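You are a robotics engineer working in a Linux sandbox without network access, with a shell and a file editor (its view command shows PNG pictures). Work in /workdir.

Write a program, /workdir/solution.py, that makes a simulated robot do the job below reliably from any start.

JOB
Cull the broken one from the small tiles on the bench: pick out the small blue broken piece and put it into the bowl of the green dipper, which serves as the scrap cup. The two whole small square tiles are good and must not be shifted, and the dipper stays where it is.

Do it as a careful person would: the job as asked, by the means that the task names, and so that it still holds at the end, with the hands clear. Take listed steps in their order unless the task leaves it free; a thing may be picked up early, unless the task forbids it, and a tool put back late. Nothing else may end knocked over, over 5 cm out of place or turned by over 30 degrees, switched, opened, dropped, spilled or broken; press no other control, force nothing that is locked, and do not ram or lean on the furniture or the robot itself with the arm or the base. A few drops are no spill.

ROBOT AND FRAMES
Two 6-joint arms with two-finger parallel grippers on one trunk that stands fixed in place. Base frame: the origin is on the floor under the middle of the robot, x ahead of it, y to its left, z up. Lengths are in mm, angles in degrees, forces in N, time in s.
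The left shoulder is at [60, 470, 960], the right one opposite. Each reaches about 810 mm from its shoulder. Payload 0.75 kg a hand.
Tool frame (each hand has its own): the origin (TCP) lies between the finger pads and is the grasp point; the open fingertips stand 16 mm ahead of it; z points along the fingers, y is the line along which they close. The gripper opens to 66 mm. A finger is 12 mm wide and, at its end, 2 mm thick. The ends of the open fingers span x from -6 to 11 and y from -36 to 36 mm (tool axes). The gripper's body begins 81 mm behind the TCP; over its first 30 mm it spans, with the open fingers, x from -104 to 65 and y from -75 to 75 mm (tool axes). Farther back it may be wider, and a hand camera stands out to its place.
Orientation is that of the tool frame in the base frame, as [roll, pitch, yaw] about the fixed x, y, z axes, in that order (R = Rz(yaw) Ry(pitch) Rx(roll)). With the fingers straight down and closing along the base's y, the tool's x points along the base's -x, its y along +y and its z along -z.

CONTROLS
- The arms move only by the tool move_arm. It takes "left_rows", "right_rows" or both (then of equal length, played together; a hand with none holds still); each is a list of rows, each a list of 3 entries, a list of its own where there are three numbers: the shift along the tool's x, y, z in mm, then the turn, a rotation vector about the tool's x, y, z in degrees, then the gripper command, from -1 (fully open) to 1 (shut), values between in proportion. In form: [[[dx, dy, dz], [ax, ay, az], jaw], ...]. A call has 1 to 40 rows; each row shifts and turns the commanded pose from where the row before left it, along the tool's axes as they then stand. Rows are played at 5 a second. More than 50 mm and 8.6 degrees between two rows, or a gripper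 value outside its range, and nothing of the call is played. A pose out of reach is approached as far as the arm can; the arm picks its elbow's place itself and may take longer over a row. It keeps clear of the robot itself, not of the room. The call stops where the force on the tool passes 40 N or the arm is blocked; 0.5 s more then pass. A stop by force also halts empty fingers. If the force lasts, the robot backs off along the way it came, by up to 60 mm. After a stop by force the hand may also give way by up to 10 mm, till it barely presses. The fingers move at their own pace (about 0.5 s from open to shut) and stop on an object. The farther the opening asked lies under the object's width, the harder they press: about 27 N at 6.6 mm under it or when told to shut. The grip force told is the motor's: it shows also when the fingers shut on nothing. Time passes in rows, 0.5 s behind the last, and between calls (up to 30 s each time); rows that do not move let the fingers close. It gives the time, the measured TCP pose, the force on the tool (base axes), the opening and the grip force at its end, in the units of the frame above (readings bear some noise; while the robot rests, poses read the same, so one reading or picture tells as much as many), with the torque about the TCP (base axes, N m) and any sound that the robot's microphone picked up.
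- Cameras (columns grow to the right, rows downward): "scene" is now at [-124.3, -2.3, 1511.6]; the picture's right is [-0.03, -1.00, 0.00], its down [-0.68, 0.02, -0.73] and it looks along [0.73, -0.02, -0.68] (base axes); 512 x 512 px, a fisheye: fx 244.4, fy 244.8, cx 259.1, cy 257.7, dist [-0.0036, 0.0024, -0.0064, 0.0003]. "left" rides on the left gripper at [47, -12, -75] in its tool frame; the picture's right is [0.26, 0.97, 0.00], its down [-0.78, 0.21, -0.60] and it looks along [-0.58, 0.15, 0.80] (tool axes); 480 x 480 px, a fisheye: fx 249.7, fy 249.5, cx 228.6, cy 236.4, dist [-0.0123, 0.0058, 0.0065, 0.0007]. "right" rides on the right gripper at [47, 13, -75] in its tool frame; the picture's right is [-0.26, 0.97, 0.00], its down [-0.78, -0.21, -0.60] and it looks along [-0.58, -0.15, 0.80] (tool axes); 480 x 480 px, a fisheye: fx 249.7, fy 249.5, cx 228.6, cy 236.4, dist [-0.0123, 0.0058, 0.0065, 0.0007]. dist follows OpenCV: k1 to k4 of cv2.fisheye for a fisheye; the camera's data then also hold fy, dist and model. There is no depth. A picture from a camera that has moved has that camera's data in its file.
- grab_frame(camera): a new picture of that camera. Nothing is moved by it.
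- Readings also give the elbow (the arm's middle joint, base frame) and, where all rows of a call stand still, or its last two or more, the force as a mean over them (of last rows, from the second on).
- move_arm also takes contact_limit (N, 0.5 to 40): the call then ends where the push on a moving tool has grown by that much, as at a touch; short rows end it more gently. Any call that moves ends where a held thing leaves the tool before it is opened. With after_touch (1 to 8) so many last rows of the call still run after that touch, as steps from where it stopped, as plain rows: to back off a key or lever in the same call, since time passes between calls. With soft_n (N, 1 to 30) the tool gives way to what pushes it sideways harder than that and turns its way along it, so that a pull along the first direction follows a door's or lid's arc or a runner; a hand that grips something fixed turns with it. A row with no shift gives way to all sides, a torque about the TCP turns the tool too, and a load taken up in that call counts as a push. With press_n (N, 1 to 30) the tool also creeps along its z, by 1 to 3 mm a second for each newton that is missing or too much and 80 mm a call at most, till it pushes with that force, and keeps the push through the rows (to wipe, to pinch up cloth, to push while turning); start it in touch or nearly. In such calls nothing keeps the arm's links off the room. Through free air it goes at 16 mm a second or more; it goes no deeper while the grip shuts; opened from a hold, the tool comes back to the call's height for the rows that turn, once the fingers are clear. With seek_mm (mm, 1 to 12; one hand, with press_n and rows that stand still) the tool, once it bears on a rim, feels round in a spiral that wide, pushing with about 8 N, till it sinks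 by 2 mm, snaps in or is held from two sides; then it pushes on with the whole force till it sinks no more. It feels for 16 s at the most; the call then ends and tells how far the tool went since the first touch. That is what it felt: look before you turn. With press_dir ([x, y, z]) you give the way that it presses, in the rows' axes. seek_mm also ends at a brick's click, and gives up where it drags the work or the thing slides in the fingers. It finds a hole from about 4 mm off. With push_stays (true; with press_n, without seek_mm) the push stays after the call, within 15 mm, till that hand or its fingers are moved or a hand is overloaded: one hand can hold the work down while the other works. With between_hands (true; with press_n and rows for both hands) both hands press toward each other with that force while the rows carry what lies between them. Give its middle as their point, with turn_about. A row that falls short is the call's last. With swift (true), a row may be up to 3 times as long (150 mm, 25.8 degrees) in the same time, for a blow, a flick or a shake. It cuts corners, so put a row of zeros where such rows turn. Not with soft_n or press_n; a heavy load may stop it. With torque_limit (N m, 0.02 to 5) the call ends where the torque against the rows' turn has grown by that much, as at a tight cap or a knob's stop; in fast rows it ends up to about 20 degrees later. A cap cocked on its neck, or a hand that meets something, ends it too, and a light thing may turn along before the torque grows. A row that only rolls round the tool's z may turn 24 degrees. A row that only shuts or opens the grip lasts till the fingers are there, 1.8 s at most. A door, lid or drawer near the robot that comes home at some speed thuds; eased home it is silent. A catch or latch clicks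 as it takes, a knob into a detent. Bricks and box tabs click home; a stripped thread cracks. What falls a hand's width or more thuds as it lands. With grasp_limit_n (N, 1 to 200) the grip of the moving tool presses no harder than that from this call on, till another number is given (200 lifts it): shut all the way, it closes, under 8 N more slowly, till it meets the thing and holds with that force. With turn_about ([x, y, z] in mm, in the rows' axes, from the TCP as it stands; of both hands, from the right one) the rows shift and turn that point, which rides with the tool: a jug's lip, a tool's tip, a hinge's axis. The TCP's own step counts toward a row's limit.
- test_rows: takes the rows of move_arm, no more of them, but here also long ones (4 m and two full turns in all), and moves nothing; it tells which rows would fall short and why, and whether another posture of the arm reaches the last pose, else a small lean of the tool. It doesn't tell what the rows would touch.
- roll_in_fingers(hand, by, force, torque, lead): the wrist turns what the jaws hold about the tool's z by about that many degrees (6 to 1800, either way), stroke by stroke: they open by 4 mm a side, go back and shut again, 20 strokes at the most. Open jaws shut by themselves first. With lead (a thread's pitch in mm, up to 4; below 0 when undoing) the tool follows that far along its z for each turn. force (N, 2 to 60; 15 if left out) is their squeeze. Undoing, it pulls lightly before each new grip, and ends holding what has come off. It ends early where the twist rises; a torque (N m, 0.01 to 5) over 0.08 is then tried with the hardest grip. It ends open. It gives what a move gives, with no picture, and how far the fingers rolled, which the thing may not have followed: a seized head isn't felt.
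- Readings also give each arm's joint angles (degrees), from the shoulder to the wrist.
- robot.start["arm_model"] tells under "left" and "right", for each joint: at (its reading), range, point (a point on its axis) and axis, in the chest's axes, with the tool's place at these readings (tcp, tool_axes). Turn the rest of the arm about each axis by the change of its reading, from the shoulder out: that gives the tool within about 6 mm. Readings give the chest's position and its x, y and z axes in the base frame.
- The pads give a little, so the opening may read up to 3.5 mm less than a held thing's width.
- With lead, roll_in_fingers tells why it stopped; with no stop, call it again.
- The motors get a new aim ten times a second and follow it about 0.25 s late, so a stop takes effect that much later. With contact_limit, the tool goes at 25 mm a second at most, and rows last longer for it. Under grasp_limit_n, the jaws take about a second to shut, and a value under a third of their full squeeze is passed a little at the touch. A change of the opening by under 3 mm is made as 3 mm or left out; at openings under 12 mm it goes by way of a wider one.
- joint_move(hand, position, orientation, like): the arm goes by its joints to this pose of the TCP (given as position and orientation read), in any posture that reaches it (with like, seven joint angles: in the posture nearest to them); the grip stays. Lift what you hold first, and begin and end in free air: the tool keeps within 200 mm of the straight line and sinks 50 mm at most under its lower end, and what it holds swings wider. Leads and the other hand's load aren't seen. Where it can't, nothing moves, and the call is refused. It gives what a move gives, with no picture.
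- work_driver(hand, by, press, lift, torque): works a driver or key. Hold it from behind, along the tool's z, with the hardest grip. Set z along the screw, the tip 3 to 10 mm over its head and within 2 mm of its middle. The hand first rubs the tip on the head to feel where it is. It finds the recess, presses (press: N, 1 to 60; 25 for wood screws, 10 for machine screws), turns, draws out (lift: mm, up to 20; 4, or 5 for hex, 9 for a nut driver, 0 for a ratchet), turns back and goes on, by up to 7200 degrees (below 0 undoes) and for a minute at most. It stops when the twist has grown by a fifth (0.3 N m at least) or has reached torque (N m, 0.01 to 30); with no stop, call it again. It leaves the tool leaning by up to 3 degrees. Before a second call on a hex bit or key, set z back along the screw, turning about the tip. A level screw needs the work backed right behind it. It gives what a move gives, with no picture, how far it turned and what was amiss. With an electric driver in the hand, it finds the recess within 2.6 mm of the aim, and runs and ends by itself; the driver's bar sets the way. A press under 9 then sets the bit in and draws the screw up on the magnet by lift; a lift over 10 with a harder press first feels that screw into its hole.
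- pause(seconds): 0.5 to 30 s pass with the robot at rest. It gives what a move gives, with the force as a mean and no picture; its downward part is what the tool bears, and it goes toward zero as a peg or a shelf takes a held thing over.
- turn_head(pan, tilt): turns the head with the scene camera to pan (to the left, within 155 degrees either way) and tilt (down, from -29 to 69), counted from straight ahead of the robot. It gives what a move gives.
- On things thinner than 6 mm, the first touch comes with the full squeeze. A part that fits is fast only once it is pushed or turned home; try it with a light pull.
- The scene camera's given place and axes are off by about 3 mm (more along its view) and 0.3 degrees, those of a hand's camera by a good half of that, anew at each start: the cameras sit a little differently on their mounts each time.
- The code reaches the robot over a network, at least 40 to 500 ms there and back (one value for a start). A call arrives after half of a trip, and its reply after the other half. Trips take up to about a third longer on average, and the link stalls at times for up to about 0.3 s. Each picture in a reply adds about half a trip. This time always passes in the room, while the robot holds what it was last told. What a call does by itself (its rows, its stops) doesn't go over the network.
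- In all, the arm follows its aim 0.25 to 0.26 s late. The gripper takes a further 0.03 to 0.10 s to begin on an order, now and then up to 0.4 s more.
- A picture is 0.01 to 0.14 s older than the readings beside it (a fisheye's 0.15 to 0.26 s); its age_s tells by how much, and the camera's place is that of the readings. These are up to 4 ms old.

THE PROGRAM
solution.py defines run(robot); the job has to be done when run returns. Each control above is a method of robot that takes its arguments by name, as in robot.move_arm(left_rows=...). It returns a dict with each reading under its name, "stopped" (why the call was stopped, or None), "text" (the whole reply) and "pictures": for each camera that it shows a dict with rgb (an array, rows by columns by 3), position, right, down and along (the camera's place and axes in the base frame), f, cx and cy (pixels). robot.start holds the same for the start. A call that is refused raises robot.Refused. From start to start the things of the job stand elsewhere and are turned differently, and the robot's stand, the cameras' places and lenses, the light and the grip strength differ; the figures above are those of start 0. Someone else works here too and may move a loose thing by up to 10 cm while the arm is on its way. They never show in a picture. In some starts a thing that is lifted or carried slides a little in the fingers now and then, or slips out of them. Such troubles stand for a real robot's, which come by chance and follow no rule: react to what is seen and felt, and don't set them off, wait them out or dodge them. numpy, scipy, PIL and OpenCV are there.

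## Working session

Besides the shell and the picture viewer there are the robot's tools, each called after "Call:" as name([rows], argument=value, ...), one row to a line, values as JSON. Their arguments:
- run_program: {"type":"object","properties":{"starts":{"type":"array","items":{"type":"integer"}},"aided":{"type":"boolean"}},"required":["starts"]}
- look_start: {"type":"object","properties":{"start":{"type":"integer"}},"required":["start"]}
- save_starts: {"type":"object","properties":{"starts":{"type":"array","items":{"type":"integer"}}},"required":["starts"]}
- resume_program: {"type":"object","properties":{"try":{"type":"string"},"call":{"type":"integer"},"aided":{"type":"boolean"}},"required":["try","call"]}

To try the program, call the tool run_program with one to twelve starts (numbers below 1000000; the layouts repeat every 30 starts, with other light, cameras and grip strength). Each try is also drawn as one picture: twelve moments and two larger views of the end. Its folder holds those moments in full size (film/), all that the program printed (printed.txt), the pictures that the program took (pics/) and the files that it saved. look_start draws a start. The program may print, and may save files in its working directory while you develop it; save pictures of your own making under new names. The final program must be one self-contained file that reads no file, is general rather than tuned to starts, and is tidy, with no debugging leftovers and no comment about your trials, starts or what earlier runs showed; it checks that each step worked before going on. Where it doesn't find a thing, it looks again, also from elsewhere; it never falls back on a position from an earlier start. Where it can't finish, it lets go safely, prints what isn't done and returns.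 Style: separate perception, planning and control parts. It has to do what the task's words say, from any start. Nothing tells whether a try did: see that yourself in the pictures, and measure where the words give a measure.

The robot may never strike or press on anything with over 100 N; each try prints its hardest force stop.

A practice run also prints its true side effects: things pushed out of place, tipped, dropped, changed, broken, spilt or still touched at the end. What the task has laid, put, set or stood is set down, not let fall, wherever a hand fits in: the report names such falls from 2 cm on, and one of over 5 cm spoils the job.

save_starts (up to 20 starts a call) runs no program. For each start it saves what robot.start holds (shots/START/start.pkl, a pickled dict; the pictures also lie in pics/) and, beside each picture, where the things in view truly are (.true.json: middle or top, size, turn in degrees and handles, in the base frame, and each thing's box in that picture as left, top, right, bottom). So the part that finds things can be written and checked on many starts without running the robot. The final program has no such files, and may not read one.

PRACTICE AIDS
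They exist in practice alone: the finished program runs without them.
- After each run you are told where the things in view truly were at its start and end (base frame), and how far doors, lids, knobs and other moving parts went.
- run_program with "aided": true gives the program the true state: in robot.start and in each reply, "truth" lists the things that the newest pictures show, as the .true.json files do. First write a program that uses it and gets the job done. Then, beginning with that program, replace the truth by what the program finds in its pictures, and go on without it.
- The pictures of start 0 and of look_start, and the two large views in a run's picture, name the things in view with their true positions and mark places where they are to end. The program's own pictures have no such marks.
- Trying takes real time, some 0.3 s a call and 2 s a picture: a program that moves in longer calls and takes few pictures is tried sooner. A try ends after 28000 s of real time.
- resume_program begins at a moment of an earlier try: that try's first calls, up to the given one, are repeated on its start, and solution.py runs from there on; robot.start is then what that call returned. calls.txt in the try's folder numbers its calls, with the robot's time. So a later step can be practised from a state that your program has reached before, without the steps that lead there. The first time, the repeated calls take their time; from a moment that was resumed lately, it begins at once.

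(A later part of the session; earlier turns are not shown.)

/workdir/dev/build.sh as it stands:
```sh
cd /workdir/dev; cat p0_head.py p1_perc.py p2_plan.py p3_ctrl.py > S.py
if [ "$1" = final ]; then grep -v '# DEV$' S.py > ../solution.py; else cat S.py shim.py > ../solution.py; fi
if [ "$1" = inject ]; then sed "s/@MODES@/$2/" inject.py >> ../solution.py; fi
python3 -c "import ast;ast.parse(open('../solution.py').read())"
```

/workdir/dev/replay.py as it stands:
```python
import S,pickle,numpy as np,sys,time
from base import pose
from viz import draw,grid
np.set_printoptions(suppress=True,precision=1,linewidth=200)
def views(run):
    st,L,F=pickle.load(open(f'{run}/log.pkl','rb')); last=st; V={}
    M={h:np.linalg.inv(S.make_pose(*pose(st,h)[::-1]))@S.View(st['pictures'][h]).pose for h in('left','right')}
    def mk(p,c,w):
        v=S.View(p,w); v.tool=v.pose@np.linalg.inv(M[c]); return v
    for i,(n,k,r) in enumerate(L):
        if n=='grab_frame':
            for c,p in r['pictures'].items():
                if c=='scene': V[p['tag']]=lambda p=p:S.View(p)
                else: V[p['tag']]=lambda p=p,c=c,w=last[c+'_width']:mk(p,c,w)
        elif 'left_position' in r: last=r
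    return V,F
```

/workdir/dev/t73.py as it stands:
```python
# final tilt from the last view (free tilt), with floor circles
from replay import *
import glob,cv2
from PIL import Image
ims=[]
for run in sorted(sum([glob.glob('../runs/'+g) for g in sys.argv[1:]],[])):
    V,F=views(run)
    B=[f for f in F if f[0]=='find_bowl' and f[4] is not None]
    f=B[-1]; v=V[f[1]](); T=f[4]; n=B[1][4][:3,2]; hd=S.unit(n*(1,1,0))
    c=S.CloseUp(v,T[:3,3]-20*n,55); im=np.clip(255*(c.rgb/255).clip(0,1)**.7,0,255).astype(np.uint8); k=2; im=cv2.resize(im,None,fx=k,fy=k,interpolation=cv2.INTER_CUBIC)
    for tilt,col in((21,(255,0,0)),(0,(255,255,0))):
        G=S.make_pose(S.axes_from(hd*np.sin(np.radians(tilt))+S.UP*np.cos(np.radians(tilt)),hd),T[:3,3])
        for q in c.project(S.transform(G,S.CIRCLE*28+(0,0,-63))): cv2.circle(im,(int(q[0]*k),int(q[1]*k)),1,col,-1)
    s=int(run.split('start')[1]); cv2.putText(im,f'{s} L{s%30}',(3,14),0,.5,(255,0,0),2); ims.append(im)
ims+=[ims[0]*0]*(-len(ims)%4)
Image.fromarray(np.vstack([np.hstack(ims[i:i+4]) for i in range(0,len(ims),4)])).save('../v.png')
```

Call:
run_program(starts=[537,567,597,627,657,687,524,554,584,532,562,592])

```text
start 537: the program ran to its end; ended at 176 s after 87 calls; force stops 0; side effects: none; picture: runs/030_start537/film.png
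truly, at the start (base frame, mm): broken tile piece middle [503.0, -182.0, 891.0], turned -90.0 degrees; green dipper middle [510.0, -30.0, 871.0], turned -79.0 degrees; small diamond tile middle [500.0, -180.0, 874.0], turned -90.0 degrees; small flower tile middle [500.0, -180.0, 858.0], turned -90.0 degrees; stirring stick middle [610.0, -246.0, 1006.0], turned -115.0 degrees; ladle middle [481.0, 332.0, 973.0], turned 99.0 degrees; slurry basin middle [533.0, 397.0, 959.0], turned -90.0 degrees; grey rag middle [699.0, -313.0, 1017.0], turned -120.0 degrees
truly, at the end (base frame, mm): broken tile piece middle [511.0, -2.0, 895.0], turned 38.0 degrees; green dipper middle [510.0, -32.0, 871.0], turned -80.0 degrees; ladle middle [481.0, 332.0, 973.0], turned 99.0 degrees; small diamond tile middle [500.0, -180.0, 874.0], turned -90.0 degrees; stirring stick middle [610.0, -246.0, 1006.0], turned -115.0 degrees; small flower tile middle [500.0, -180.0, 858.0], turned -90.0 degrees; slurry basin middle [533.0, 397.0, 959.0], turned -90.0 degrees; grey rag middle [699.0, -313.0, 1017.0], turned -120.0 degrees
[76] Setback: the piece is not seen in the bowl.
[87] The broken piece lies in the dipper's bowl.

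start 567: the program ran to its end; ended at 191 s after 90 calls; force stops 0; side effects: none; picture: runs/030_start567/film.png
truly, at the start (base frame, mm): broken tile piece middle [503.0, -183.0, 891.0], turned -90.0 degrees; green dipper middle [510.0, -30.0, 871.0], turned -79.0 degrees; small diamond tile middle [500.0, -180.0, 874.0], turned -90.0 degrees; small flower tile middle [500.0, -180.0, 858.0], turned -90.0 degrees; stirring stick middle [610.0, -247.0, 1006.0], turned -115.0 degrees; ladle middle [481.0, 331.0, 973.0], turned 99.0 degrees; grey rag middle [699.0, -314.0, 1017.0], turned -120.0 degrees
truly, at the end (base frame, mm): broken tile piece middle [508.0, 2.0, 876.0], turned 117.0 degrees; green dipper middle [512.0, -32.0, 871.0], turned -80.0 degrees; ladle middle [481.0, 331.0, 973.0], turned 99.0 degrees; small diamond tile middle [500.0, -180.0, 874.0], turned -90.0 degrees; stirring stick middle [610.0, -247.0, 1006.0], turned -115.0 degrees; slurry basin middle [533.0, 397.0, 959.0], turned -90.0 degrees; small flower tile middle [500.0, -180.0, 858.0], turned -90.0 degrees; grey rag middle [699.0, -314.0, 1017.0], turned -120.0 degrees
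[90] The broken piece lies in the dipper's bowl.

start 597: the program ran to its end; ended at 153 s after 74 calls; force stops 0; side effects: none; picture: runs/030_start597/film.png
truly, at the start (base frame, mm): broken tile piece middle [503.0, -183.0, 891.0], turned -90.0 degrees; green dipper middle [510.0, -30.0, 871.0], turned -79.0 degrees; small diamond tile middle [500.0, -180.0, 874.0], turned -90.0 degrees; stirring stick middle [610.0, -247.0, 1006.0], turned -115.0 degrees; small flower tile middle [500.0, -180.0, 858.0], turned -90.0 degrees; ladle middle [481.0, 331.0, 973.0], turned 99.0 degrees; grey rag middle [699.0, -314.0, 1017.0], turned -120.0 degrees
truly, at the end (base frame, mm): broken tile piece middle [518.0, 7.0, 876.0], turned 139.0 degrees; green dipper middle [513.0, -32.0, 872.0], turned -83.0 degrees; ladle middle [481.0, 331.0, 973.0], turned 99.0 degrees; small diamond tile middle [500.0, -180.0, 874.0], turned -90.0 degrees; stirring stick middle [610.0, -247.0, 1006.0], turned -115.0 degrees; slurry basin middle [533.0, 397.0, 959.0], turned -90.0 degrees; small flower tile middle [500.0, -180.0, 858.0], turned -90.0 degrees; grey rag middle [699.0, -314.0, 1017.0], turned -120.0 degrees
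[74] The broken piece lies in the dipper's bowl.

start 627: the program ran to its end; ended at 153 s after 82 calls; force stops 0; side effects: none; picture: runs/030_start627/film.png
truly, at the start (base frame, mm): broken tile piece middle [503.0, -182.0, 891.0], turned -90.0 degrees; green dipper middle [510.0, -30.0, 871.0], turned -79.0 degrees; small diamond tile middle [500.0, -180.0, 874.0], turned -90.0 degrees; small flower tile middle [500.0, -180.0, 858.0], turned -90.0 degrees; stirring stick middle [610.0, -246.0, 1006.0], turned -115.0 degrees; ladle middle [481.0, 332.0, 973.0], turned 99.0 degrees; grey rag middle [699.0, -313.0, 1017.0], turned -120.0 degrees; slurry basin middle [533.0, 397.0, 959.0], turned -90.0 degrees
truly, at the end (base frame, mm): broken tile piece middle [509.0, -1.0, 896.0], turned -41.0 degrees; green dipper middle [510.0, -31.0, 871.0], turned -80.0 degrees; ladle middle [481.0, 332.0, 973.0], turned 99.0 degrees; small diamond tile middle [500.0, -180.0, 874.0], turned -90.0 degrees; stirring stick middle [610.0, -246.0, 1006.0], turned -115.0 degrees; slurry basin middle [533.0, 397.0, 959.0], turned -90.0 degrees; small flower tile middle [500.0, -180.0, 858.0], turned -90.0 degrees; grey rag middle [699.0, -313.0, 1017.0], turned -120.0 degrees
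[82] The broken piece lies in the dipper's bowl.

start 657: the program ran to its end; ended at 190 s after 91 calls; force stops 0; side effects: none; picture: runs/030_start657/film.png
truly, at the start (base frame, mm): broken tile piece middle [503.0, -182.0, 891.0], turned -90.0 degrees; green dipper middle [510.0, -30.0, 871.0], turned -79.0 degrees; small diamond tile middle [500.0, -180.0, 874.0], turned -90.0 degrees; small flower tile middle [500.0, -180.0, 858.0], turned -90.0 degrees; stirring stick middle [610.0, -246.0, 1006.0], turned -115.0 degrees; ladle middle [481.0, 332.0, 973.0], turned 99.0 degrees; grey rag middle [699.0, -313.0, 1017.0], turned -120.0 degrees
truly, at the end (base frame, mm): broken tile piece middle [514.0, 0.0, 894.0], turned 66.0 degrees; green dipper middle [510.0, -32.0, 871.0], turned -80.0 degrees; ladle middle [481.0, 332.0, 973.0], turned 99.0 degrees; stirring stick middle [610.0, -246.0, 1006.0], turned -115.0 degrees; small diamond tile middle [500.0, -180.0, 874.0], turned -90.0 degrees; slurry basin middle [533.0, 397.0, 959.0], turned -90.0 degrees; small flower tile middle [500.0, -180.0, 858.0], turned -90.0 degrees; grey rag middle [699.0, -313.0, 1017.0], turned -120.0 degrees
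[91] The broken piece lies in the dipper's bowl.

start 687: the program ran to its end; ended at 164 s after 77 calls; force stops 0; side effects: none; picture: runs/030_start687/film.png
truly, at the start (base frame, mm): broken tile piece middle [503.0, -183.0, 891.0], turned -90.0 degrees; green dipper middle [510.0, -30.0, 871.0], turned -79.0 degrees; small diamond tile middle [500.0, -180.0, 874.0], turned -90.0 degrees; small flower tile middle [500.0, -180.0, 858.0], turned -90.0 degrees; stirring stick middle [610.0, -247.0, 1006.0], turned -115.0 degrees; ladle middle [481.0, 331.0, 973.0], turned 99.0 degrees; grey rag middle [699.0, -314.0, 1017.0], turned -120.0 degrees
truly, at the end (base frame, mm): broken tile piece middle [513.0, 5.0, 877.0], turned 137.0 degrees; green dipper middle [512.0, -32.0, 871.0], turned -80.0 degrees; ladle middle [481.0, 331.0, 973.0], turned 99.0 degrees; small diamond tile middle [500.0, -180.0, 874.0], turned -90.0 degrees; stirring stick middle [610.0, -247.0, 1006.0], turned -115.0 degrees; slurry basin middle [533.0, 397.0, 959.0], turned -90.0 degrees; small flower tile middle [500.0, -180.0, 858.0], turned -90.0 degrees; grey rag middle [699.0, -314.0, 1017.0], turned -120.0 degrees
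[77] The broken piece lies in the dipper's bowl.

start 524: the program ran to its end; ended at 179 s after 92 calls; force stops 0; side effects: none; picture: runs/030_start524/film.png
truly, at the start (base frame, mm): broken tile piece middle [503.0, -182.0, 891.0], turned -90.0 degrees; green dipper middle [520.0, 14.0, 871.0], turned -45.0 degrees; small diamond tile middle [500.0, -180.0, 874.0], turned -90.0 degrees; small flower tile middle [500.0, -180.0, 858.0], turned -90.0 degrees; stirring stick middle [610.0, -246.0, 1006.0], turned -115.0 degrees; ladle middle [481.0, 332.0, 973.0], turned 99.0 degrees; grey rag middle [699.0, -313.0, 1017.0], turned -120.0 degrees
truly, at the end (base frame, mm): broken tile piece middle [494.0, 32.0, 877.0], turned 138.0 degrees; green dipper middle [521.0, 12.0, 871.0], turned -39.0 degrees; ladle middle [481.0, 332.0, 973.0], turned 99.0 degrees; stirring stick middle [610.0, -246.0, 1006.0], turned -115.0 degrees; small diamond tile middle [500.0, -180.0, 874.0], turned -90.0 degrees; slurry basin middle [533.0, 397.0, 959.0], turned -90.0 degrees; small flower tile middle [500.0, -180.0, 858.0], turned -90.0 degrees; grey rag middle [699.0, -313.0, 1017.0], turned -120.0 degrees
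[92] The broken piece lies in the dipper's bowl.

start 554: the program ran to its end; ended at 170 s after 88 calls; force stops 0; side effects: none; picture: runs/030_start554/film.png
truly, at the start (base frame, mm): broken tile piece middle [503.0, -182.0, 891.0], turned -90.0 degrees; green dipper middle [520.0, 14.0, 871.0], turned -45.0 degrees; small diamond tile middle [500.0, -180.0, 874.0], turned -90.0 degrees; stirring stick middle [610.0, -246.0, 1006.0], turned -115.0 degrees; small flower tile middle [500.0, -180.0, 858.0], turned -90.0 degrees; ladle middle [481.0, 332.0, 973.0], turned 99.0 degrees; grey rag middle [699.0, -313.0, 1017.0], turned -120.0 degrees
truly, at the end (base frame, mm): broken tile piece middle [501.0, 36.0, 876.0], turned 151.0 degrees; green dipper middle [523.0, 11.0, 871.0], turned -45.0 degrees; ladle middle [481.0, 332.0, 973.0], turned 99.0 degrees; stirring stick middle [610.0, -246.0, 1006.0], turned -115.0 degrees; small diamond tile middle [500.0, -180.0, 874.0], turned -90.0 degrees; slurry basin middle [533.0, 397.0, 959.0], turned -90.0 degrees; small flower tile middle [500.0, -180.0, 858.0], turned -90.0 degrees; grey rag middle [699.0, -313.0, 1017.0], turned -120.0 degrees
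[88] The broken piece lies in the dipper's bowl.

start 584: the program ran to its end; ended at 166 s after 79 calls; force stops 0; side effects: none; picture: runs/030_start584/film.png
truly, at the start (base frame, mm): broken tile piece middle [503.0, -182.0, 891.0], turned -90.0 degrees; green dipper middle [520.0, 14.0, 871.0], turned -45.0 degrees; small diamond tile middle [500.0, -180.0, 874.0], turned -90.0 degrees; small flower tile middle [500.0, -180.0, 858.0], turned -90.0 degrees; stirring stick middle [610.0, -246.0, 1006.0], turned -115.0 degrees; ladle middle [481.0, 332.0, 973.0], turned 99.0 degrees; grey rag middle [699.0, -313.0, 1017.0], turned -120.0 degrees; round wooden lid middle [750.0, -220.0, 986.0], turned -90.0 degrees
truly, at the end (base frame, mm): broken tile piece middle [505.0, 35.0, 876.0], turned 147.0 degrees; green dipper middle [526.0, 9.0, 871.0], turned -45.0 degrees; ladle middle [481.0, 332.0, 973.0], turned 99.0 degrees; stirring stick middle [610.0, -246.0, 1006.0], turned -115.0 degrees; slurry basin middle [533.0, 397.0, 959.0], turned -90.0 degrees; small diamond tile middle [500.0, -180.0, 874.0], turned -90.0 degrees; small flower tile middle [500.0, -180.0, 858.0], turned -90.0 degrees; grey rag middle [699.0, -313.0, 1017.0], turned -120.0 degrees
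[79] The broken piece lies in the dipper's bowl.

start 532: the program ran to its end; ended at 185 s after 85 calls; force stops 0; side effects: none; picture: runs/030_start532/film.png
truly, at the start (base frame, mm): broken tile piece middle [503.0, -133.0, 891.0], turned -90.0 degrees; green dipper middle [519.0, 29.0, 871.0], turned -44.0 degrees; small diamond tile middle [500.0, -130.0, 874.0], turned -90.0 degrees; stirring stick middle [610.0, -197.0, 1006.0], turned -115.0 degrees; small flower tile middle [500.0, -130.0, 858.0], turned -90.0 degrees; ladle middle [481.0, 381.0, 973.0], turned 99.0 degrees; grey rag middle [699.0, -264.0, 1017.0], turned -120.0 degrees
truly, at the end (base frame, mm): broken tile piece middle [491.0, 45.0, 876.0], turned 125.0 degrees; green dipper middle [519.0, 26.0, 871.0], turned -40.0 degrees; ladle middle [481.0, 381.0, 973.0], turned 99.0 degrees; stirring stick middle [610.0, -197.0, 1006.0], turned -115.0 degrees; slurry basin middle [533.0, 447.0, 959.0], turned -90.0 degrees; small diamond tile middle [500.0, -130.0, 874.0], turned -90.0 degrees; small flower tile middle [500.0, -130.0, 858.0], turned -90.0 degrees; grey rag middle [699.0, -264.0, 1017.0], turned -120.0 degrees; wooden lath middle [535.0, -490.0, 858.0], turned -102.0 degrees
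[85] The broken piece lies in the dipper's bowl.

start 562: the program ran to its end; ended at 172 s after 80 calls; force stops 0; side effects: none; picture: runs/030_start562/film.png
truly, at the start (base frame, mm): broken tile piece middle [503.0, -133.0, 891.0], turned -90.0 degrees; green dipper middle [519.0, 29.0, 871.0], turned -44.0 degrees; small diamond tile middle [500.0, -130.0, 874.0], turned -90.0 degrees; small flower tile middle [500.0, -130.0, 858.0], turned -90.0 degrees; stirring stick middle [610.0, -197.0, 1006.0], turned -115.0 degrees; ladle middle [481.0, 381.0, 973.0], turned 99.0 degrees
truly, at the end (base frame, mm): broken tile piece middle [492.0, 46.0, 876.0], turned 126.0 degrees; green dipper middle [520.0, 27.0, 871.0], turned -39.0 degrees; ladle middle [481.0, 381.0, 973.0], turned 99.0 degrees; stirring stick middle [610.0, -197.0, 1006.0], turned -115.0 degrees; small diamond tile middle [500.0, -130.0, 874.0], turned -90.0 degrees; slurry basin middle [533.0, 447.0, 959.0], turned -90.0 degrees; small flower tile middle [500.0, -130.0, 858.0], turned -90.0 degrees; wooden lath middle [535.0, -490.0, 858.0], turned -102.0 degrees; grey rag middle [699.0, -264.0, 1017.0], turned -120.0 degrees
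[80] The broken piece lies in the dipper's bowl.

start 592: the program ran to its end; ended at 157 s after 82 calls; force stops 0; side effects: none; picture: runs/030_start592/film.png
truly, at the start (base frame, mm): broken tile piece middle [503.0, -132.0, 891.0], turned -90.0 degrees; green dipper middle [519.0, 29.0, 871.0], turned -44.0 degrees; small diamond tile middle [500.0, -130.0, 874.0], turned -90.0 degrees; small flower tile middle [500.0, -130.0, 858.0], turned -90.0 degrees; stirring stick middle [610.0, -196.0, 1006.0], turned -115.0 degrees; ladle middle [481.0, 382.0, 973.0], turned 99.0 degrees
truly, at the end (base frame, mm): broken tile piece middle [492.0, 47.0, 876.0], turned 119.0 degrees; green dipper middle [519.0, 26.0, 871.0], turned -41.0 degrees; ladle middle [481.0, 382.0, 973.0], turned 99.0 degrees; stirring stick middle [610.0, -196.0, 1006.0], turned -115.0 degrees; small diamond tile middle [500.0, -130.0, 874.0], turned -90.0 degrees; slurry basin middle [533.0, 447.0, 959.0], turned -90.0 degrees; small flower tile middle [500.0, -130.0, 858.0], turned -90.0 degrees; wooden lath middle [535.0, -490.0, 858.0], turned -102.0 degrees; grey rag middle [699.0, -263.0, 1017.0], turned -120.0 degrees
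[82] The broken piece lies in the dipper's bowl.
```

```bash
cd /workdir/dev; python3 t65.py '030_*' '026_*'; python3 t73.py '030_*'
```

```text
026_start420   L 0 COM [ -2.   3. -12.] sharp [-16.   2. -49.] blunt [ 12.  28. -17.] back [ 9.  7. 13.] heel [ -9. -22.  11.] off-plane  54 facetilt -18 gap 11 tilt 24
026_start422   L 2 COM [ -2.  -2. -24.] sharp [-25.  16. -50.] blunt [  4. -23. -43.] back [ 15. -18.  -9.] heel [ 4. 10.  8.] off-plane  52 facetilt  19 gap 7 tilt 20
026_start425   L 5 COM [ -4.   3. -23.] sharp [-35.  19. -40.] blunt [  4. -10. -47.] back [ 18. -11. -13.] heel [ 3.  7. 12.] off-plane  34 facetilt  12 gap 6 tilt 38
026_start428   L 8 COM [ -2.  -2. -14.] sharp [-21.  -6. -48.] blunt [ 22.   6. -28.] back [15.  2.  8.] heel [-17.  -8.  17.] off-plane  17 facetilt  -3 gap 9 tilt 22
026_start430   L10 COM [ -3.  -6. -15.] sharp [-18.  -6. -51.] blunt [ 20. -21. -24.] back [11. -8.  9.] heel [-18.  10.  12.] off-plane  29 facetilt  12 gap 9 tilt 21
026_start434   L14 COM [  2.  -4. -17.] sharp [-13.   5. -52.] blunt [ 23. -19. -28.] back [ 15. -12.   7.] heel [-13.   7.  14.] off-plane  34 facetilt   2 gap 7 tilt 24
026_start464   L14 COM [-4. -4. -7.] sharp [-21.  -7. -43.] blunt [ 22.  -4. -19.] back [11. -3. 16.] heel [-23.  -4.  23.] off-plane   2 facetilt   3 gap 15 tilt 24
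030_start524   L14 COM [-4. -3. -7.] sharp [-22.  -4. -42.] blunt [ 21.  -2. -19.] back [11. -3. 16.] heel [-22.  -5.  24.] off-plane   3 facetilt  -1 gap 16 tilt 24
030_start554   L14 COM [-4. -5. -6.] sharp [-21.  -9. -41.] blunt [ 22.  -4. -17.] back [11. -2. 17.] heel [-22.  -3.  24.] off-plane   3 facetilt   5 gap 16 tilt 24
030_start584   L14 COM [-3. -4. -9.] sharp [-20.  -6. -45.] blunt [ 23.  -2. -20.] back [11. -2. 14.] heel [-22.  -5.  21.] off-plane   4 facetilt   1 gap 14 tilt 24
026_start440   L20 COM [ -2.   1. -13.] sharp [-19.  -3. -48.] blunt [ 21.  15. -24.] back [13.  6. 10.] heel [-16. -11.  17.] off-plane  28 facetilt  -7 gap 10 tilt 18
026_start442   L22 COM [-1. -1. -9.] sharp [-13.  -4. -46.] blunt [ 22. -18. -14.] back [10. -1. 17.] heel [-19.  17.  15.] off-plane  33 facetilt  13 gap 15 tilt 20
026_start472   L22 COM [-1. -3. -9.] sharp [-14.  -7. -46.] blunt [ 21. -21. -14.] back [11. -3. 16.] heel [-17.  16.  15.] off-plane  34 facetilt  16 gap 15 tilt 20
030_start532   L22 COM [ -3.  -5. -11.] sharp [-14.  -8. -48.] blunt [ 21. -20. -16.] back [ 9. -4. 15.] heel [-21.  13.  13.] off-plane  29 facetilt  14 gap 13 tilt 20
030_start562   L22 COM [ -1.  -3. -21.] sharp [-18.  -1. -56.] blunt [ 21. -18. -31.] back [13. -7.  3.] heel [-16.  11.   8.] off-plane  30 facetilt  10 gap 4 tilt 20
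030_start592   L22 COM [ -0.  -3. -14.] sharp [-16.  -3. -49.] blunt [ 22. -18. -22.] back [14. -5. 10.] heel [-15.  13.  14.] off-plane  29 facetilt  13 gap 11 tilt 19
026_start443   L23 COM [  1.  -4. -19.] sharp [-16.   5. -54.] blunt [ 19. -22. -31.] back [ 15. -12.   3.] heel [-9. 11. 11.] off-plane  41 facetilt   8 gap 6 tilt 18
026_start447   L27 COM [-3.  1. -7.] sharp [-16.   1. -44.] blunt [ 19.  18. -14.] back [ 9.  3. 18.] heel [-19. -16.  19.] off-plane  34 facetilt -11 gap 16 tilt 22
030_start537   L27 COM [ -2.   3. -11.] sharp [-15.   4. -47.] blunt [ 19.  22. -17.] back [10.  5. 15.] heel [-17. -16.  15.] off-plane  38 facetilt -14 gap 13 tilt 24
030_start567   L27 COM [ -3.   3. -13.] sharp [-18.   4. -49.] blunt [ 17.  22. -19.] back [10.  4. 11.] heel [-16. -18.  12.] off-plane  38 facetilt -17 gap 11 tilt 23
030_start597   L27 COM [ -3.   3. -13.] sharp [-18.   3. -49.] blunt [ 17.  21. -20.] back [ 9.  5. 12.] heel [-17. -16.  13.] off-plane  37 facetilt -14 gap 11 tilt 23
030_start627   L27 COM [-4. -0. -8.] sharp [-18.   2. -44.] blunt [ 18.  17. -14.] back [ 9. -0. 17.] heel [-19. -20.  17.] off-plane  33 facetilt -16 gap 15 tilt 22
030_start657   L27 COM [ -1.   4. -15.] sharp [-16.   3. -51.] blunt [ 19.  23. -23.] back [12.  7.  9.] heel [-14. -15.  11.] off-plane  38 facetilt -14 gap 9 tilt 23
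030_start687   L27 COM [ -0.   5. -12.] sharp [-14.   6. -49.] blunt [ 20.  24. -18.] back [12.  7. 13.] heel [-15. -15.  13.] off-plane  38 facetilt -14 gap 13 tilt 23
```

View /workdir/v.png

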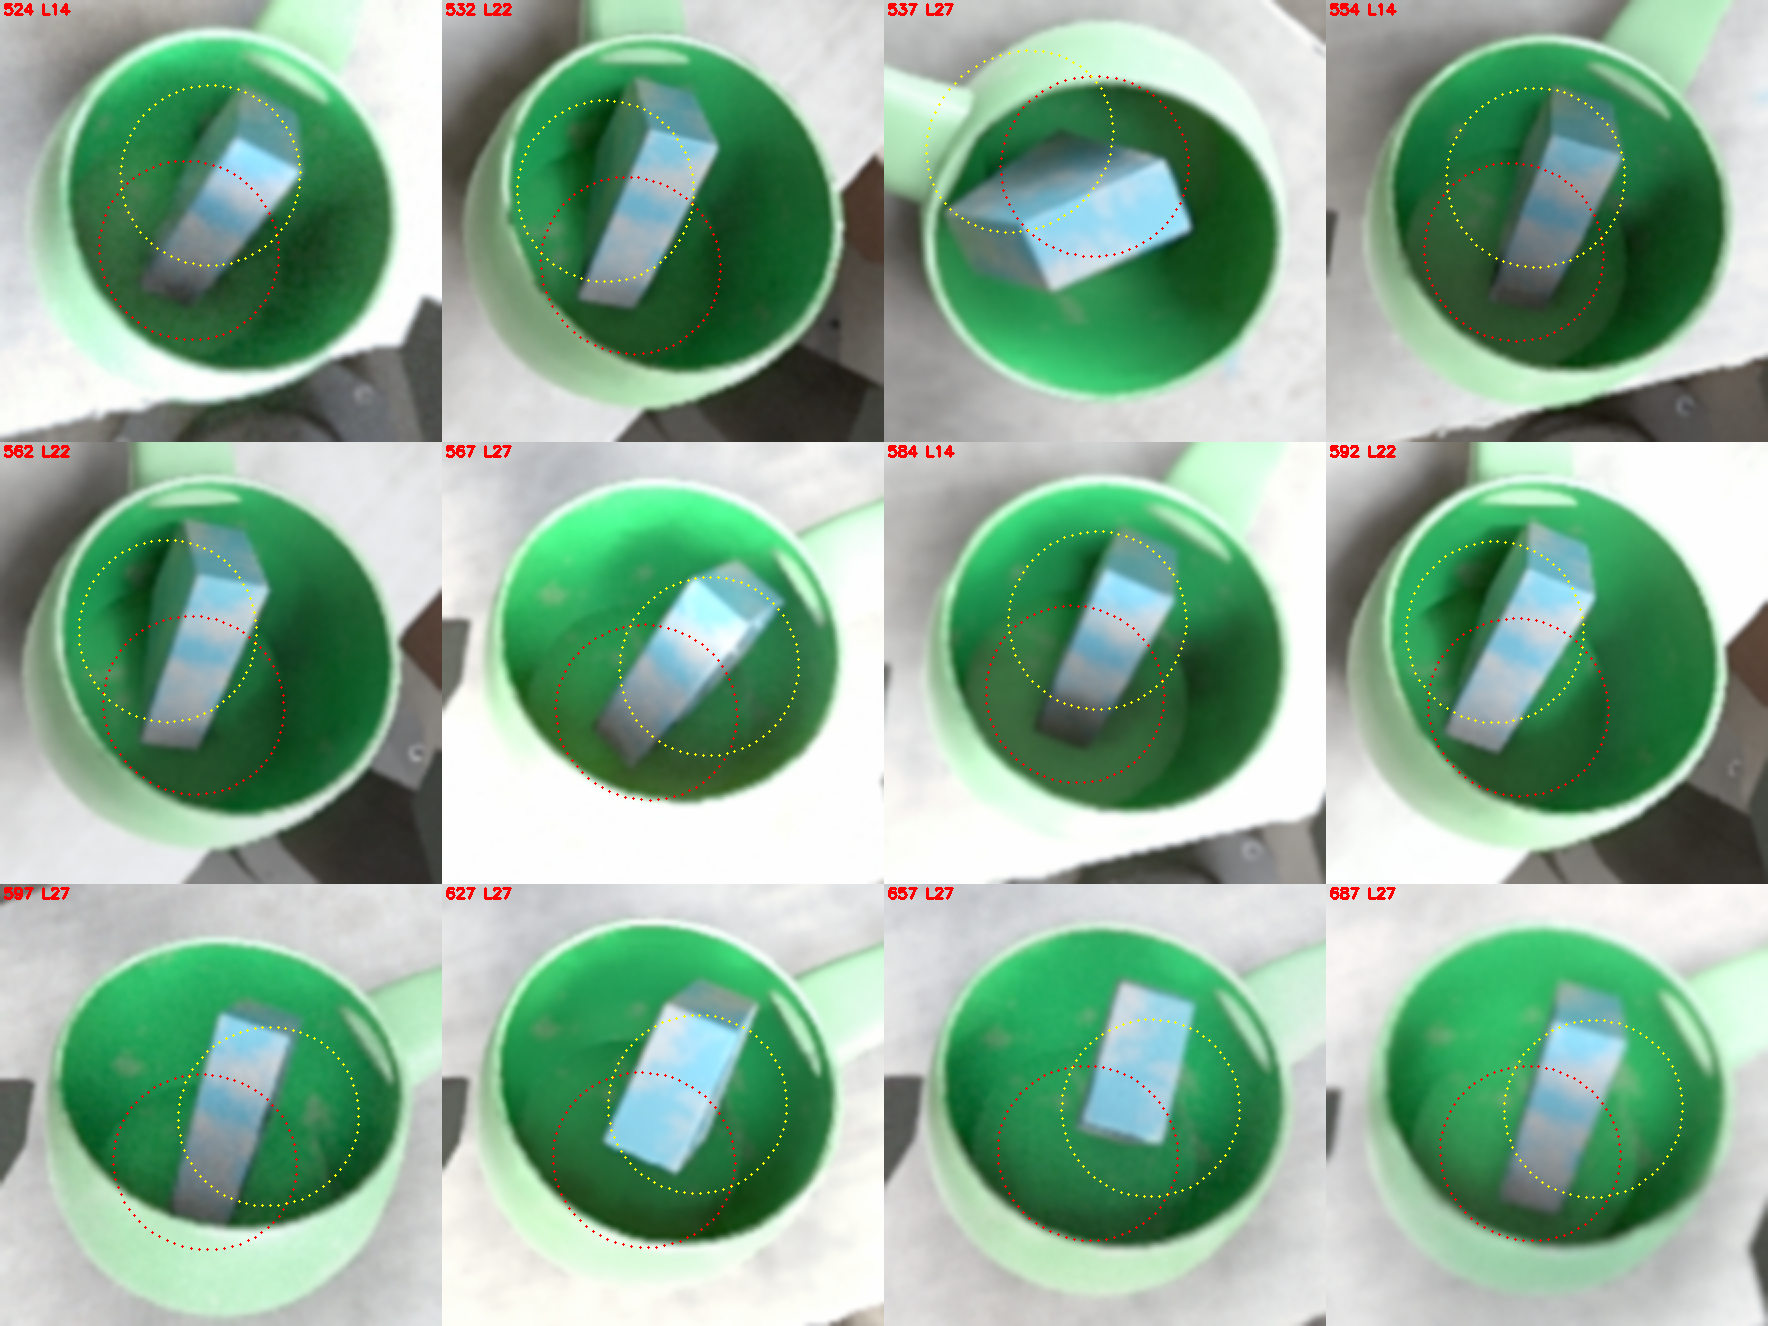

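```bash
cd /workdir/dev; sh build.sh final; cmp ../solution.py final_a.py && echo "clean build restored"; ls ../runs | grep -E '^(027|029)' | sed 's/.*start//' | awk '{printf "%d(L%d) ", $1, $1%30}'; echo; ls ../runs | sed 's/.*start//' | sort -n | uniq | awk '$1>=690 && $1<=1200' | tr '\n' ' '
```

```text
clean build restored
451(L1) 453(L3) 454(L4) 456(L6) 457(L7) 459(L9) 461(L11) 462(L12) 463(L13) 465(L15) 466(L16) 467(L17) 1214(L14) 1218(L18) 1219(L19) 1221(L21) 1222(L22) 1224(L24) 1225(L25) 1226(L26) 1227(L27) 1228(L28) 1229(L29) 1230(L0) 
```

Call:
run_program(starts=[722,725,728,730,740,743,721,723,724,726,727,729])

```text
start 722: the program ran to its end; ended at 151 s after 77 calls; force stops 0; side effects: none; picture: runs/031_start722/film.png
truly, at the start (base frame, mm): broken tile piece middle [553.0, -133.0, 891.0], turned -90.0 degrees; green dipper middle [547.0, 103.0, 871.0], turned 81.0 degrees; small diamond tile middle [550.0, -130.0, 874.0], turned -90.0 degrees; small flower tile middle [550.0, -130.0, 858.0], turned -90.0 degrees; ladle middle [531.0, 381.0, 973.0], turned 99.0 degrees; stirring stick middle [660.0, -197.0, 1006.0], turned -115.0 degrees
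truly, at the end (base frame, mm): broken tile piece middle [548.0, 70.0, 876.0], turned -116.0 degrees; green dipper middle [550.0, 104.0, 871.0], turned 84.0 degrees; ladle middle [531.0, 381.0, 973.0], turned 99.0 degrees; small diamond tile middle [550.0, -130.0, 874.0], turned -90.0 degrees; slurry basin middle [583.0, 447.0, 959.0], turned -90.0 degrees; stirring stick middle [660.0, -197.0, 1006.0], turned -115.0 degrees; small flower tile middle [550.0, -130.0, 858.0], turned -90.0 degrees
The broken piece lies in the dipper's bowl.

start 725: the program ran to its end; ended at 154 s after 79 calls; force stops 0; side effects: none; picture: runs/031_start725/film.png
truly, at the start (base frame, mm): broken tile piece middle [503.0, -132.0, 891.0], turned -90.0 degrees; green dipper middle [469.0, 44.0, 862.0], turned 172.0 degrees; small diamond tile middle [500.0, -130.0, 874.0], turned -90.0 degrees; small flower tile middle [500.0, -130.0, 858.0], turned -90.0 degrees; stirring stick middle [610.0, -196.0, 1006.0], turned -115.0 degrees; grey rag middle [699.0, -263.0, 1017.0], turned -120.0 degrees; ladle middle [481.0, 382.0, 973.0], turned 99.0 degrees
truly, at the end (base frame, mm): broken tile piece middle [497.0, 35.0, 876.0], turned -22.0 degrees; green dipper middle [468.0, 44.0, 862.0], turned 171.0 degrees; ladle middle [481.0, 382.0, 973.0], turned 99.0 degrees; stirring stick middle [610.0, -196.0, 1006.0], turned -115.0 degrees; small diamond tile middle [500.0, -130.0, 874.0], turned -90.0 degrees; small flower tile middle [500.0, -130.0, 858.0], turned -90.0 degrees; slurry basin middle [533.0, 447.0, 959.0], turned -90.0 degrees; wooden lath middle [535.0, -490.0, 858.0], turned -102.0 degrees; grey rag middle [699.0, -263.0, 1017.0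], turned -120.0 degrees
The broken piece lies in the dipper's bowl.

start 728: the program ran to its end; ended at 154 s after 77 calls; force stops 0; side effects: none; picture: runs/031_start728/film.png
truly, at the start (base frame, mm): broken tile piece middle [453.0, -183.0, 891.0], turned -90.0 degrees; green dipper middle [481.0, 24.0, 871.0], turned -62.0 degrees; small diamond tile middle [450.0, -180.0, 874.0], turned -90.0 degrees; stirring stick middle [560.0, -247.0, 1006.0], turned -115.0 degrees; small flower tile middle [450.0, -180.0, 858.0], turned -90.0 degrees; ladle middle [431.0, 332.0, 973.0], turned 99.0 degrees; grey rag middle [649.0, -314.0, 1017.0], turned -120.0 degrees; slurry basin middle [483.0, 397.0, 959.0], turned -90.0 degrees; round wooden lid middle [700.0, -220.0, 986.0], turned -90.0 degrees; rusty corner iron middle [708.0, -95.0, 1016.0], turned -78.0 degrees
truly, at the end (base frame, mm): broken tile piece middle [470.0, 52.0, 876.0], turned 132.0 degrees; green dipper middle [482.0, 21.0, 871.0], turned -63.0 degrees; ladle middle [431.0, 332.0, 973.0], turned 99.0 degrees; stirring stick middle [560.0, -247.0, 1006.0], turned -115.0 degrees; slurry basin middle [483.0, 397.0, 959.0], turned -90.0 degrees; small diamond tile middle [450.0, -180.0, 874.0], turned -90.0 degrees; small flower tile middle [450.0, -180.0, 858.0], turned -90.0 degrees; grey rag middle [649.0, -314.0, 1017.0], turned -120.0 degrees; wooden lath middle [485.0, -540.0, 858.0], turned -102.0 degrees
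The broken piece lies in the dipper's bowl.

start 730: the program ran to its end; ended at 177 s after 84 calls; force stops 0; side effects: none; picture: runs/031_start730/film.png
truly, at the start (base frame, mm): broken tile piece middle [503.0, -133.0, 891.0], turned -90.0 degrees; green dipper middle [518.0, 57.0, 871.0], turned -52.0 degrees; small diamond tile middle [500.0, -130.0, 874.0], turned -90.0 degrees; small flower tile middle [500.0, -130.0, 858.0], turned -90.0 degrees; stirring stick middle [610.0, -197.0, 1006.0], turned -115.0 degrees; ladle middle [481.0, 381.0, 973.0], turned 99.0 degrees
truly, at the end (base frame, mm): broken tile piece middle [495.0, 76.0, 876.0], turned 115.0 degrees; green dipper middle [519.0, 52.0, 871.0], turned -47.0 degrees; ladle middle [481.0, 381.0, 973.0], turned 99.0 degrees; stirring stick middle [610.0, -197.0, 1006.0], turned -115.0 degrees; small diamond tile middle [500.0, -130.0, 874.0], turned -90.0 degrees; slurry basin middle [533.0, 447.0, 959.0], turned -90.0 degrees; small flower tile middle [500.0, -130.0, 858.0], turned -90.0 degrees; wooden lath middle [535.0, -490.0, 858.0], turned -102.0 degrees; grey rag middle [699.0, -264.0, 1017.0], turned -120.0 degrees
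The broken piece lies in the dipper's bowl.

start 740: the program ran to its end; ended at 162 s after 84 calls; force stops 0; side effects: none; picture: runs/031_start740/film.png
truly, at the start (base frame, mm): broken tile piece middle [503.0, -132.0, 891.0], turned -90.0 degrees; green dipper middle [488.0, 25.0, 871.0], turned -74.0 degrees; small diamond tile middle [500.0, -130.0, 874.0], turned -90.0 degrees; small flower tile middle [500.0, -130.0, 858.0], turned -90.0 degrees; stirring stick middle [610.0, -196.0, 1006.0], turned -115.0 degrees; ladle middle [481.0, 382.0, 973.0], turned 99.0 degrees
truly, at the end (base frame, mm): broken tile piece middle [483.0, 60.0, 877.0], turned 132.0 degrees; green dipper middle [488.0, 25.0, 871.0], turned -75.0 degrees; ladle middle [481.0, 382.0, 973.0], turned 99.0 degrees; stirring stick middle [610.0, -196.0, 1006.0], turned -115.0 degrees; slurry basin middle [533.0, 447.0, 959.0], turned -90.0 degrees; small diamond tile middle [500.0, -130.0, 874.0], turned -90.0 degrees; small flower tile middle [500.0, -130.0, 858.0], turned -90.0 degrees; wooden lath middle [535.0, -490.0, 858.0], turned -102.0 degrees; grey rag middle [699.0, -263.0, 1017.0], turned -120.0 degrees
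The broken piece lies in the dipper's bowl.

start 743: the program ran to its end; ended at 157 s after 84 calls; force stops 0; side effects: none; picture: runs/031_start743/film.png
truly, at the start (base frame, mm): broken tile piece middle [553.0, -132.0, 891.0], turned -90.0 degrees; green dipper middle [567.0, 110.0, 871.0], turned -4.0 degrees; small diamond tile middle [550.0, -130.0, 874.0], turned -90.0 degrees; small flower tile middle [550.0, -130.0, 858.0], turned -90.0 degrees; ladle middle [531.0, 382.0, 973.0], turned 99.0 degrees; stirring stick middle [660.0, -196.0, 1006.0], turned -115.0 degrees
truly, at the end (base frame, mm): broken tile piece middle [535.0, 107.0, 876.0], turned 158.0 degrees; green dipper middle [568.0, 107.0, 871.0], turned 0.0 degrees; ladle middle [531.0, 382.0, 973.0], turned 99.0 degrees; small diamond tile middle [550.0, -130.0, 874.0], turned -90.0 degrees; stirring stick middle [660.0, -196.0, 1006.0], turned -115.0 degrees; slurry basin middle [583.0, 447.0, 959.0], turned -90.0 degrees; small flower tile middle [550.0, -130.0, 858.0], turned -90.0 degrees
The broken piece lies in the dipper's bowl.

start 721: the program ran to its end; ended at 148 s after 78 calls; force stops 0; side effects: none; picture: runs/031_start721/film.png
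truly, at the start (base frame, mm): broken tile piece middle [503.0, -133.0, 891.0], turned -90.0 degrees; green dipper middle [498.0, 71.0, 871.0], turned -113.0 degrees; ladle middle [481.0, 381.0, 973.0], turned 99.0 degrees; small diamond tile middle [500.0, -130.0, 874.0], turned -90.0 degrees; small flower tile middle [500.0, -130.0, 858.0], turned -90.0 degrees; stirring stick middle [610.0, -197.0, 1006.0], turned -115.0 degrees; slurry basin middle [533.0, 447.0, 959.0], turned -90.0 degrees
truly, at the end (base frame, mm): broken tile piece middle [513.0, 100.0, 876.0], turned 46.0 degrees; green dipper middle [498.0, 69.0, 871.0], turned -113.0 degrees; ladle middle [481.0, 381.0, 973.0], turned 99.0 degrees; stirring stick middle [610.0, -197.0, 1006.0], turned -115.0 degrees; small diamond tile middle [500.0, -130.0, 874.0], turned -90.0 degrees; slurry basin middle [533.0, 447.0, 959.0], turned -90.0 degrees; small flower tile middle [500.0, -130.0, 858.0], turned -90.0 degrees; wooden lath middle [535.0, -490.0, 858.0], turned -102.0 degrees; grey rag middle [699.0, -264.0, 1017.0], turned -120.0 degrees
The broken piece lies in the dipper's bowl.

start 723: the program ran to its end; ended at 141 s after 79 calls; force stops 0; side effects: none; picture: runs/031_start723/film.png
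truly, at the start (base frame, mm): broken tile piece middle [553.0, -132.0, 891.0], turned -90.0 degrees; green dipper middle [568.0, 57.0, 871.0], turned 34.0 degrees; small diamond tile middle [550.0, -130.0, 874.0], turned -90.0 degrees; small flower tile middle [550.0, -130.0, 858.0], turned -90.0 degrees; stirring stick middle [660.0, -196.0, 1006.0], turned -115.0 degrees; ladle middle [531.0, 382.0, 973.0], turned 99.0 degrees
truly, at the end (base frame, mm): broken tile piece middle [544.0, 31.0, 877.0], turned -175.0 degrees; green dipper middle [569.0, 57.0, 871.0], turned 39.0 degrees; ladle middle [531.0, 382.0, 973.0], turned 99.0 degrees; small diamond tile middle [550.0, -130.0, 874.0], turned -90.0 degrees; slurry basin middle [583.0, 447.0, 959.0], turned -90.0 degrees; stirring stick middle [660.0, -196.0, 1006.0], turned -115.0 degrees; small flower tile middle [550.0, -130.0, 858.0], turned -90.0 degrees
The broken piece lies in the dipper's bowl.

start 724: the program ran to its end; ended at 142 s after 80 calls; force stops 0; side effects: none; picture: runs/031_start724/film.png
truly, at the start (base frame, mm): broken tile piece middle [453.0, -133.0, 891.0], turned -90.0 degrees; green dipper middle [444.0, 93.0, 871.0], turned 68.0 degrees; stirring stick middle [560.0, -197.0, 1006.0], turned -115.0 degrees; small diamond tile middle [450.0, -130.0, 874.0], turned -90.0 degrees; small flower tile middle [450.0, -130.0, 858.0], turned -90.0 degrees; grey rag middle [649.0, -264.0, 1017.0], turned -120.0 degrees; ladle middle [431.0, 382.0, 973.0], turned 99.0 degrees; round wooden lid middle [700.0, -170.0, 986.0], turned -90.0 degrees; rusty corner iron middle [708.0, -45.0, 1016.0], turned -78.0 degrees
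truly, at the end (base frame, mm): broken tile piece middle [435.0, 59.0, 877.0], turned -144.0 degrees; green dipper middle [446.0, 92.0, 871.0], turned 71.0 degrees; ladle middle [431.0, 382.0, 973.0], turned 99.0 degrees; stirring stick middle [560.0, -197.0, 1006.0], turned -115.0 degrees; slurry basin middle [483.0, 447.0, 959.0], turned -90.0 degrees; small diamond tile middle [450.0, -130.0, 874.0], turned -90.0 degrees; small flower tile middle [450.0, -130.0, 858.0], turned -90.0 degrees; grey rag middle [649.0, -264.0, 1017.0], turned -120.0 degrees; wooden lath middle [485.0, -490.0, 858.0], turned -102.0 degrees
The broken piece lies in the dipper's bowl.

start 726: the program ran to its end; ended at 146 s after 74 calls; force stops 0; side effects: none; picture: runs/031_start726/film.png
truly, at the start (base frame, mm): broken tile piece middle [453.0, -133.0, 891.0], turned -90.0 degrees; green dipper middle [483.0, 43.0, 871.0], turned -107.0 degrees; small diamond tile middle [450.0, -130.0, 874.0], turned -90.0 degrees; small flower tile middle [450.0, -130.0, 858.0], turned -90.0 degrees; stirring stick middle [560.0, -197.0, 1006.0], turned -115.0 degrees; ladle middle [431.0, 382.0, 973.0], turned 99.0 degrees; grey rag middle [649.0, -264.0, 1017.0], turned -120.0 degrees; slurry basin middle [483.0, 447.0, 959.0], turned -90.0 degrees; round wooden lid middle [700.0, -170.0, 986.0], turned -90.0 degrees
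truly, at the end (base frame, mm): broken tile piece middle [494.0, 73.0, 876.0], turned 56.0 degrees; green dipper middle [482.0, 41.0, 871.0], turned -107.0 degrees; ladle middle [431.0, 382.0, 973.0], turned 99.0 degrees; stirring stick middle [560.0, -197.0, 1006.0], turned -115.0 degrees; small diamond tile middle [450.0, -130.0, 874.0], turned -90.0 degrees; slurry basin middle [483.0, 447.0, 959.0], turned -90.0 degrees; small flower tile middle [450.0, -130.0, 858.0], turned -90.0 degrees; grey rag middle [649.0, -264.0, 1017.0], turned -120.0 degrees; wooden lath middle [485.0, -490.0, 858.0], turned -102.0 degrees
The broken piece lies in the dipper's bowl.

start 727: the program ran to its end; ended at 159 s after 78 calls; force stops 0; side effects: none; picture: runs/031_start727/film.png
truly, at the start (base frame, mm): broken tile piece middle [453.0, -183.0, 891.0], turned -90.0 degrees; green dipper middle [457.0, 3.0, 871.0], turned -125.0 degrees; small diamond tile middle [450.0, -180.0, 874.0], turned -90.0 degrees; small flower tile middle [450.0, -180.0, 858.0], turned -90.0 degrees; stirring stick middle [560.0, -247.0, 1006.0], turned -115.0 degrees; ladle middle [431.0, 332.0, 973.0], turned 99.0 degrees; slurry basin middle [483.0, 397.0, 959.0], turned -90.0 degrees; grey rag middle [649.0, -314.0, 1017.0], turned -120.0 degrees
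truly, at the end (base frame, mm): broken tile piece middle [484.0, 25.0, 877.0], turned 94.0 degrees; green dipper middle [456.0, 0.0, 871.0], turned -126.0 degrees; ladle middle [431.0, 332.0, 973.0], turned 99.0 degrees; stirring stick middle [560.0, -247.0, 1006.0], turned -115.0 degrees; slurry basin middle [483.0, 397.0, 959.0], turned -90.0 degrees; small diamond tile middle [450.0, -180.0, 874.0], turned -90.0 degrees; small flower tile middle [450.0, -180.0, 858.0], turned -90.0 degrees; grey rag middle [649.0, -314.0, 1017.0], turned -120.0 degrees; wooden lath middle [485.0, -540.0, 858.0], turned -102.0 degrees; round wooden lid middle [700.0, -220.0, 986.0], turned -90.0 degrees
The broken piece lies in the dipper's bowl.

start 729: the program ran to its end; ended at 151 s after 79 calls; force stops 0; side effects: none; picture: runs/031_start729/film.png
truly, at the start (base frame, mm): broken tile piece middle [503.0, -132.0, 891.0], turned -90.0 degrees; green dipper middle [494.0, 101.0, 871.0], turned 63.0 degrees; small diamond tile middle [500.0, -130.0, 874.0], turned -90.0 degrees; small flower tile middle [500.0, -130.0, 858.0], turned -90.0 degrees; stirring stick middle [610.0, -196.0, 1006.0], turned -115.0 degrees; ladle middle [481.0, 382.0, 973.0], turned 99.0 degrees; grey rag middle [699.0, -263.0, 1017.0], turned -120.0 degrees
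truly, at the end (base frame, mm): broken tile piece middle [476.0, 72.0, 876.0], turned -63.0 degrees; green dipper middle [493.0, 100.0, 871.0], turned 63.0 degrees; ladle middle [481.0, 382.0, 973.0], turned 99.0 degrees; stirring stick middle [610.0, -196.0, 1006.0], turned -115.0 degrees; small diamond tile middle [500.0, -130.0, 874.0], turned -90.0 degrees; slurry basin middle [533.0, 447.0, 959.0], turned -90.0 degrees; small flower tile middle [500.0, -130.0, 858.0], turned -90.0 degrees; wooden lath middle [535.0, -490.0, 858.0], turned -102.0 degrees; grey rag middle [699.0, -263.0, 1017.0], turned -120.0 degrees
The broken piece lies in the dipper's bowl.
```

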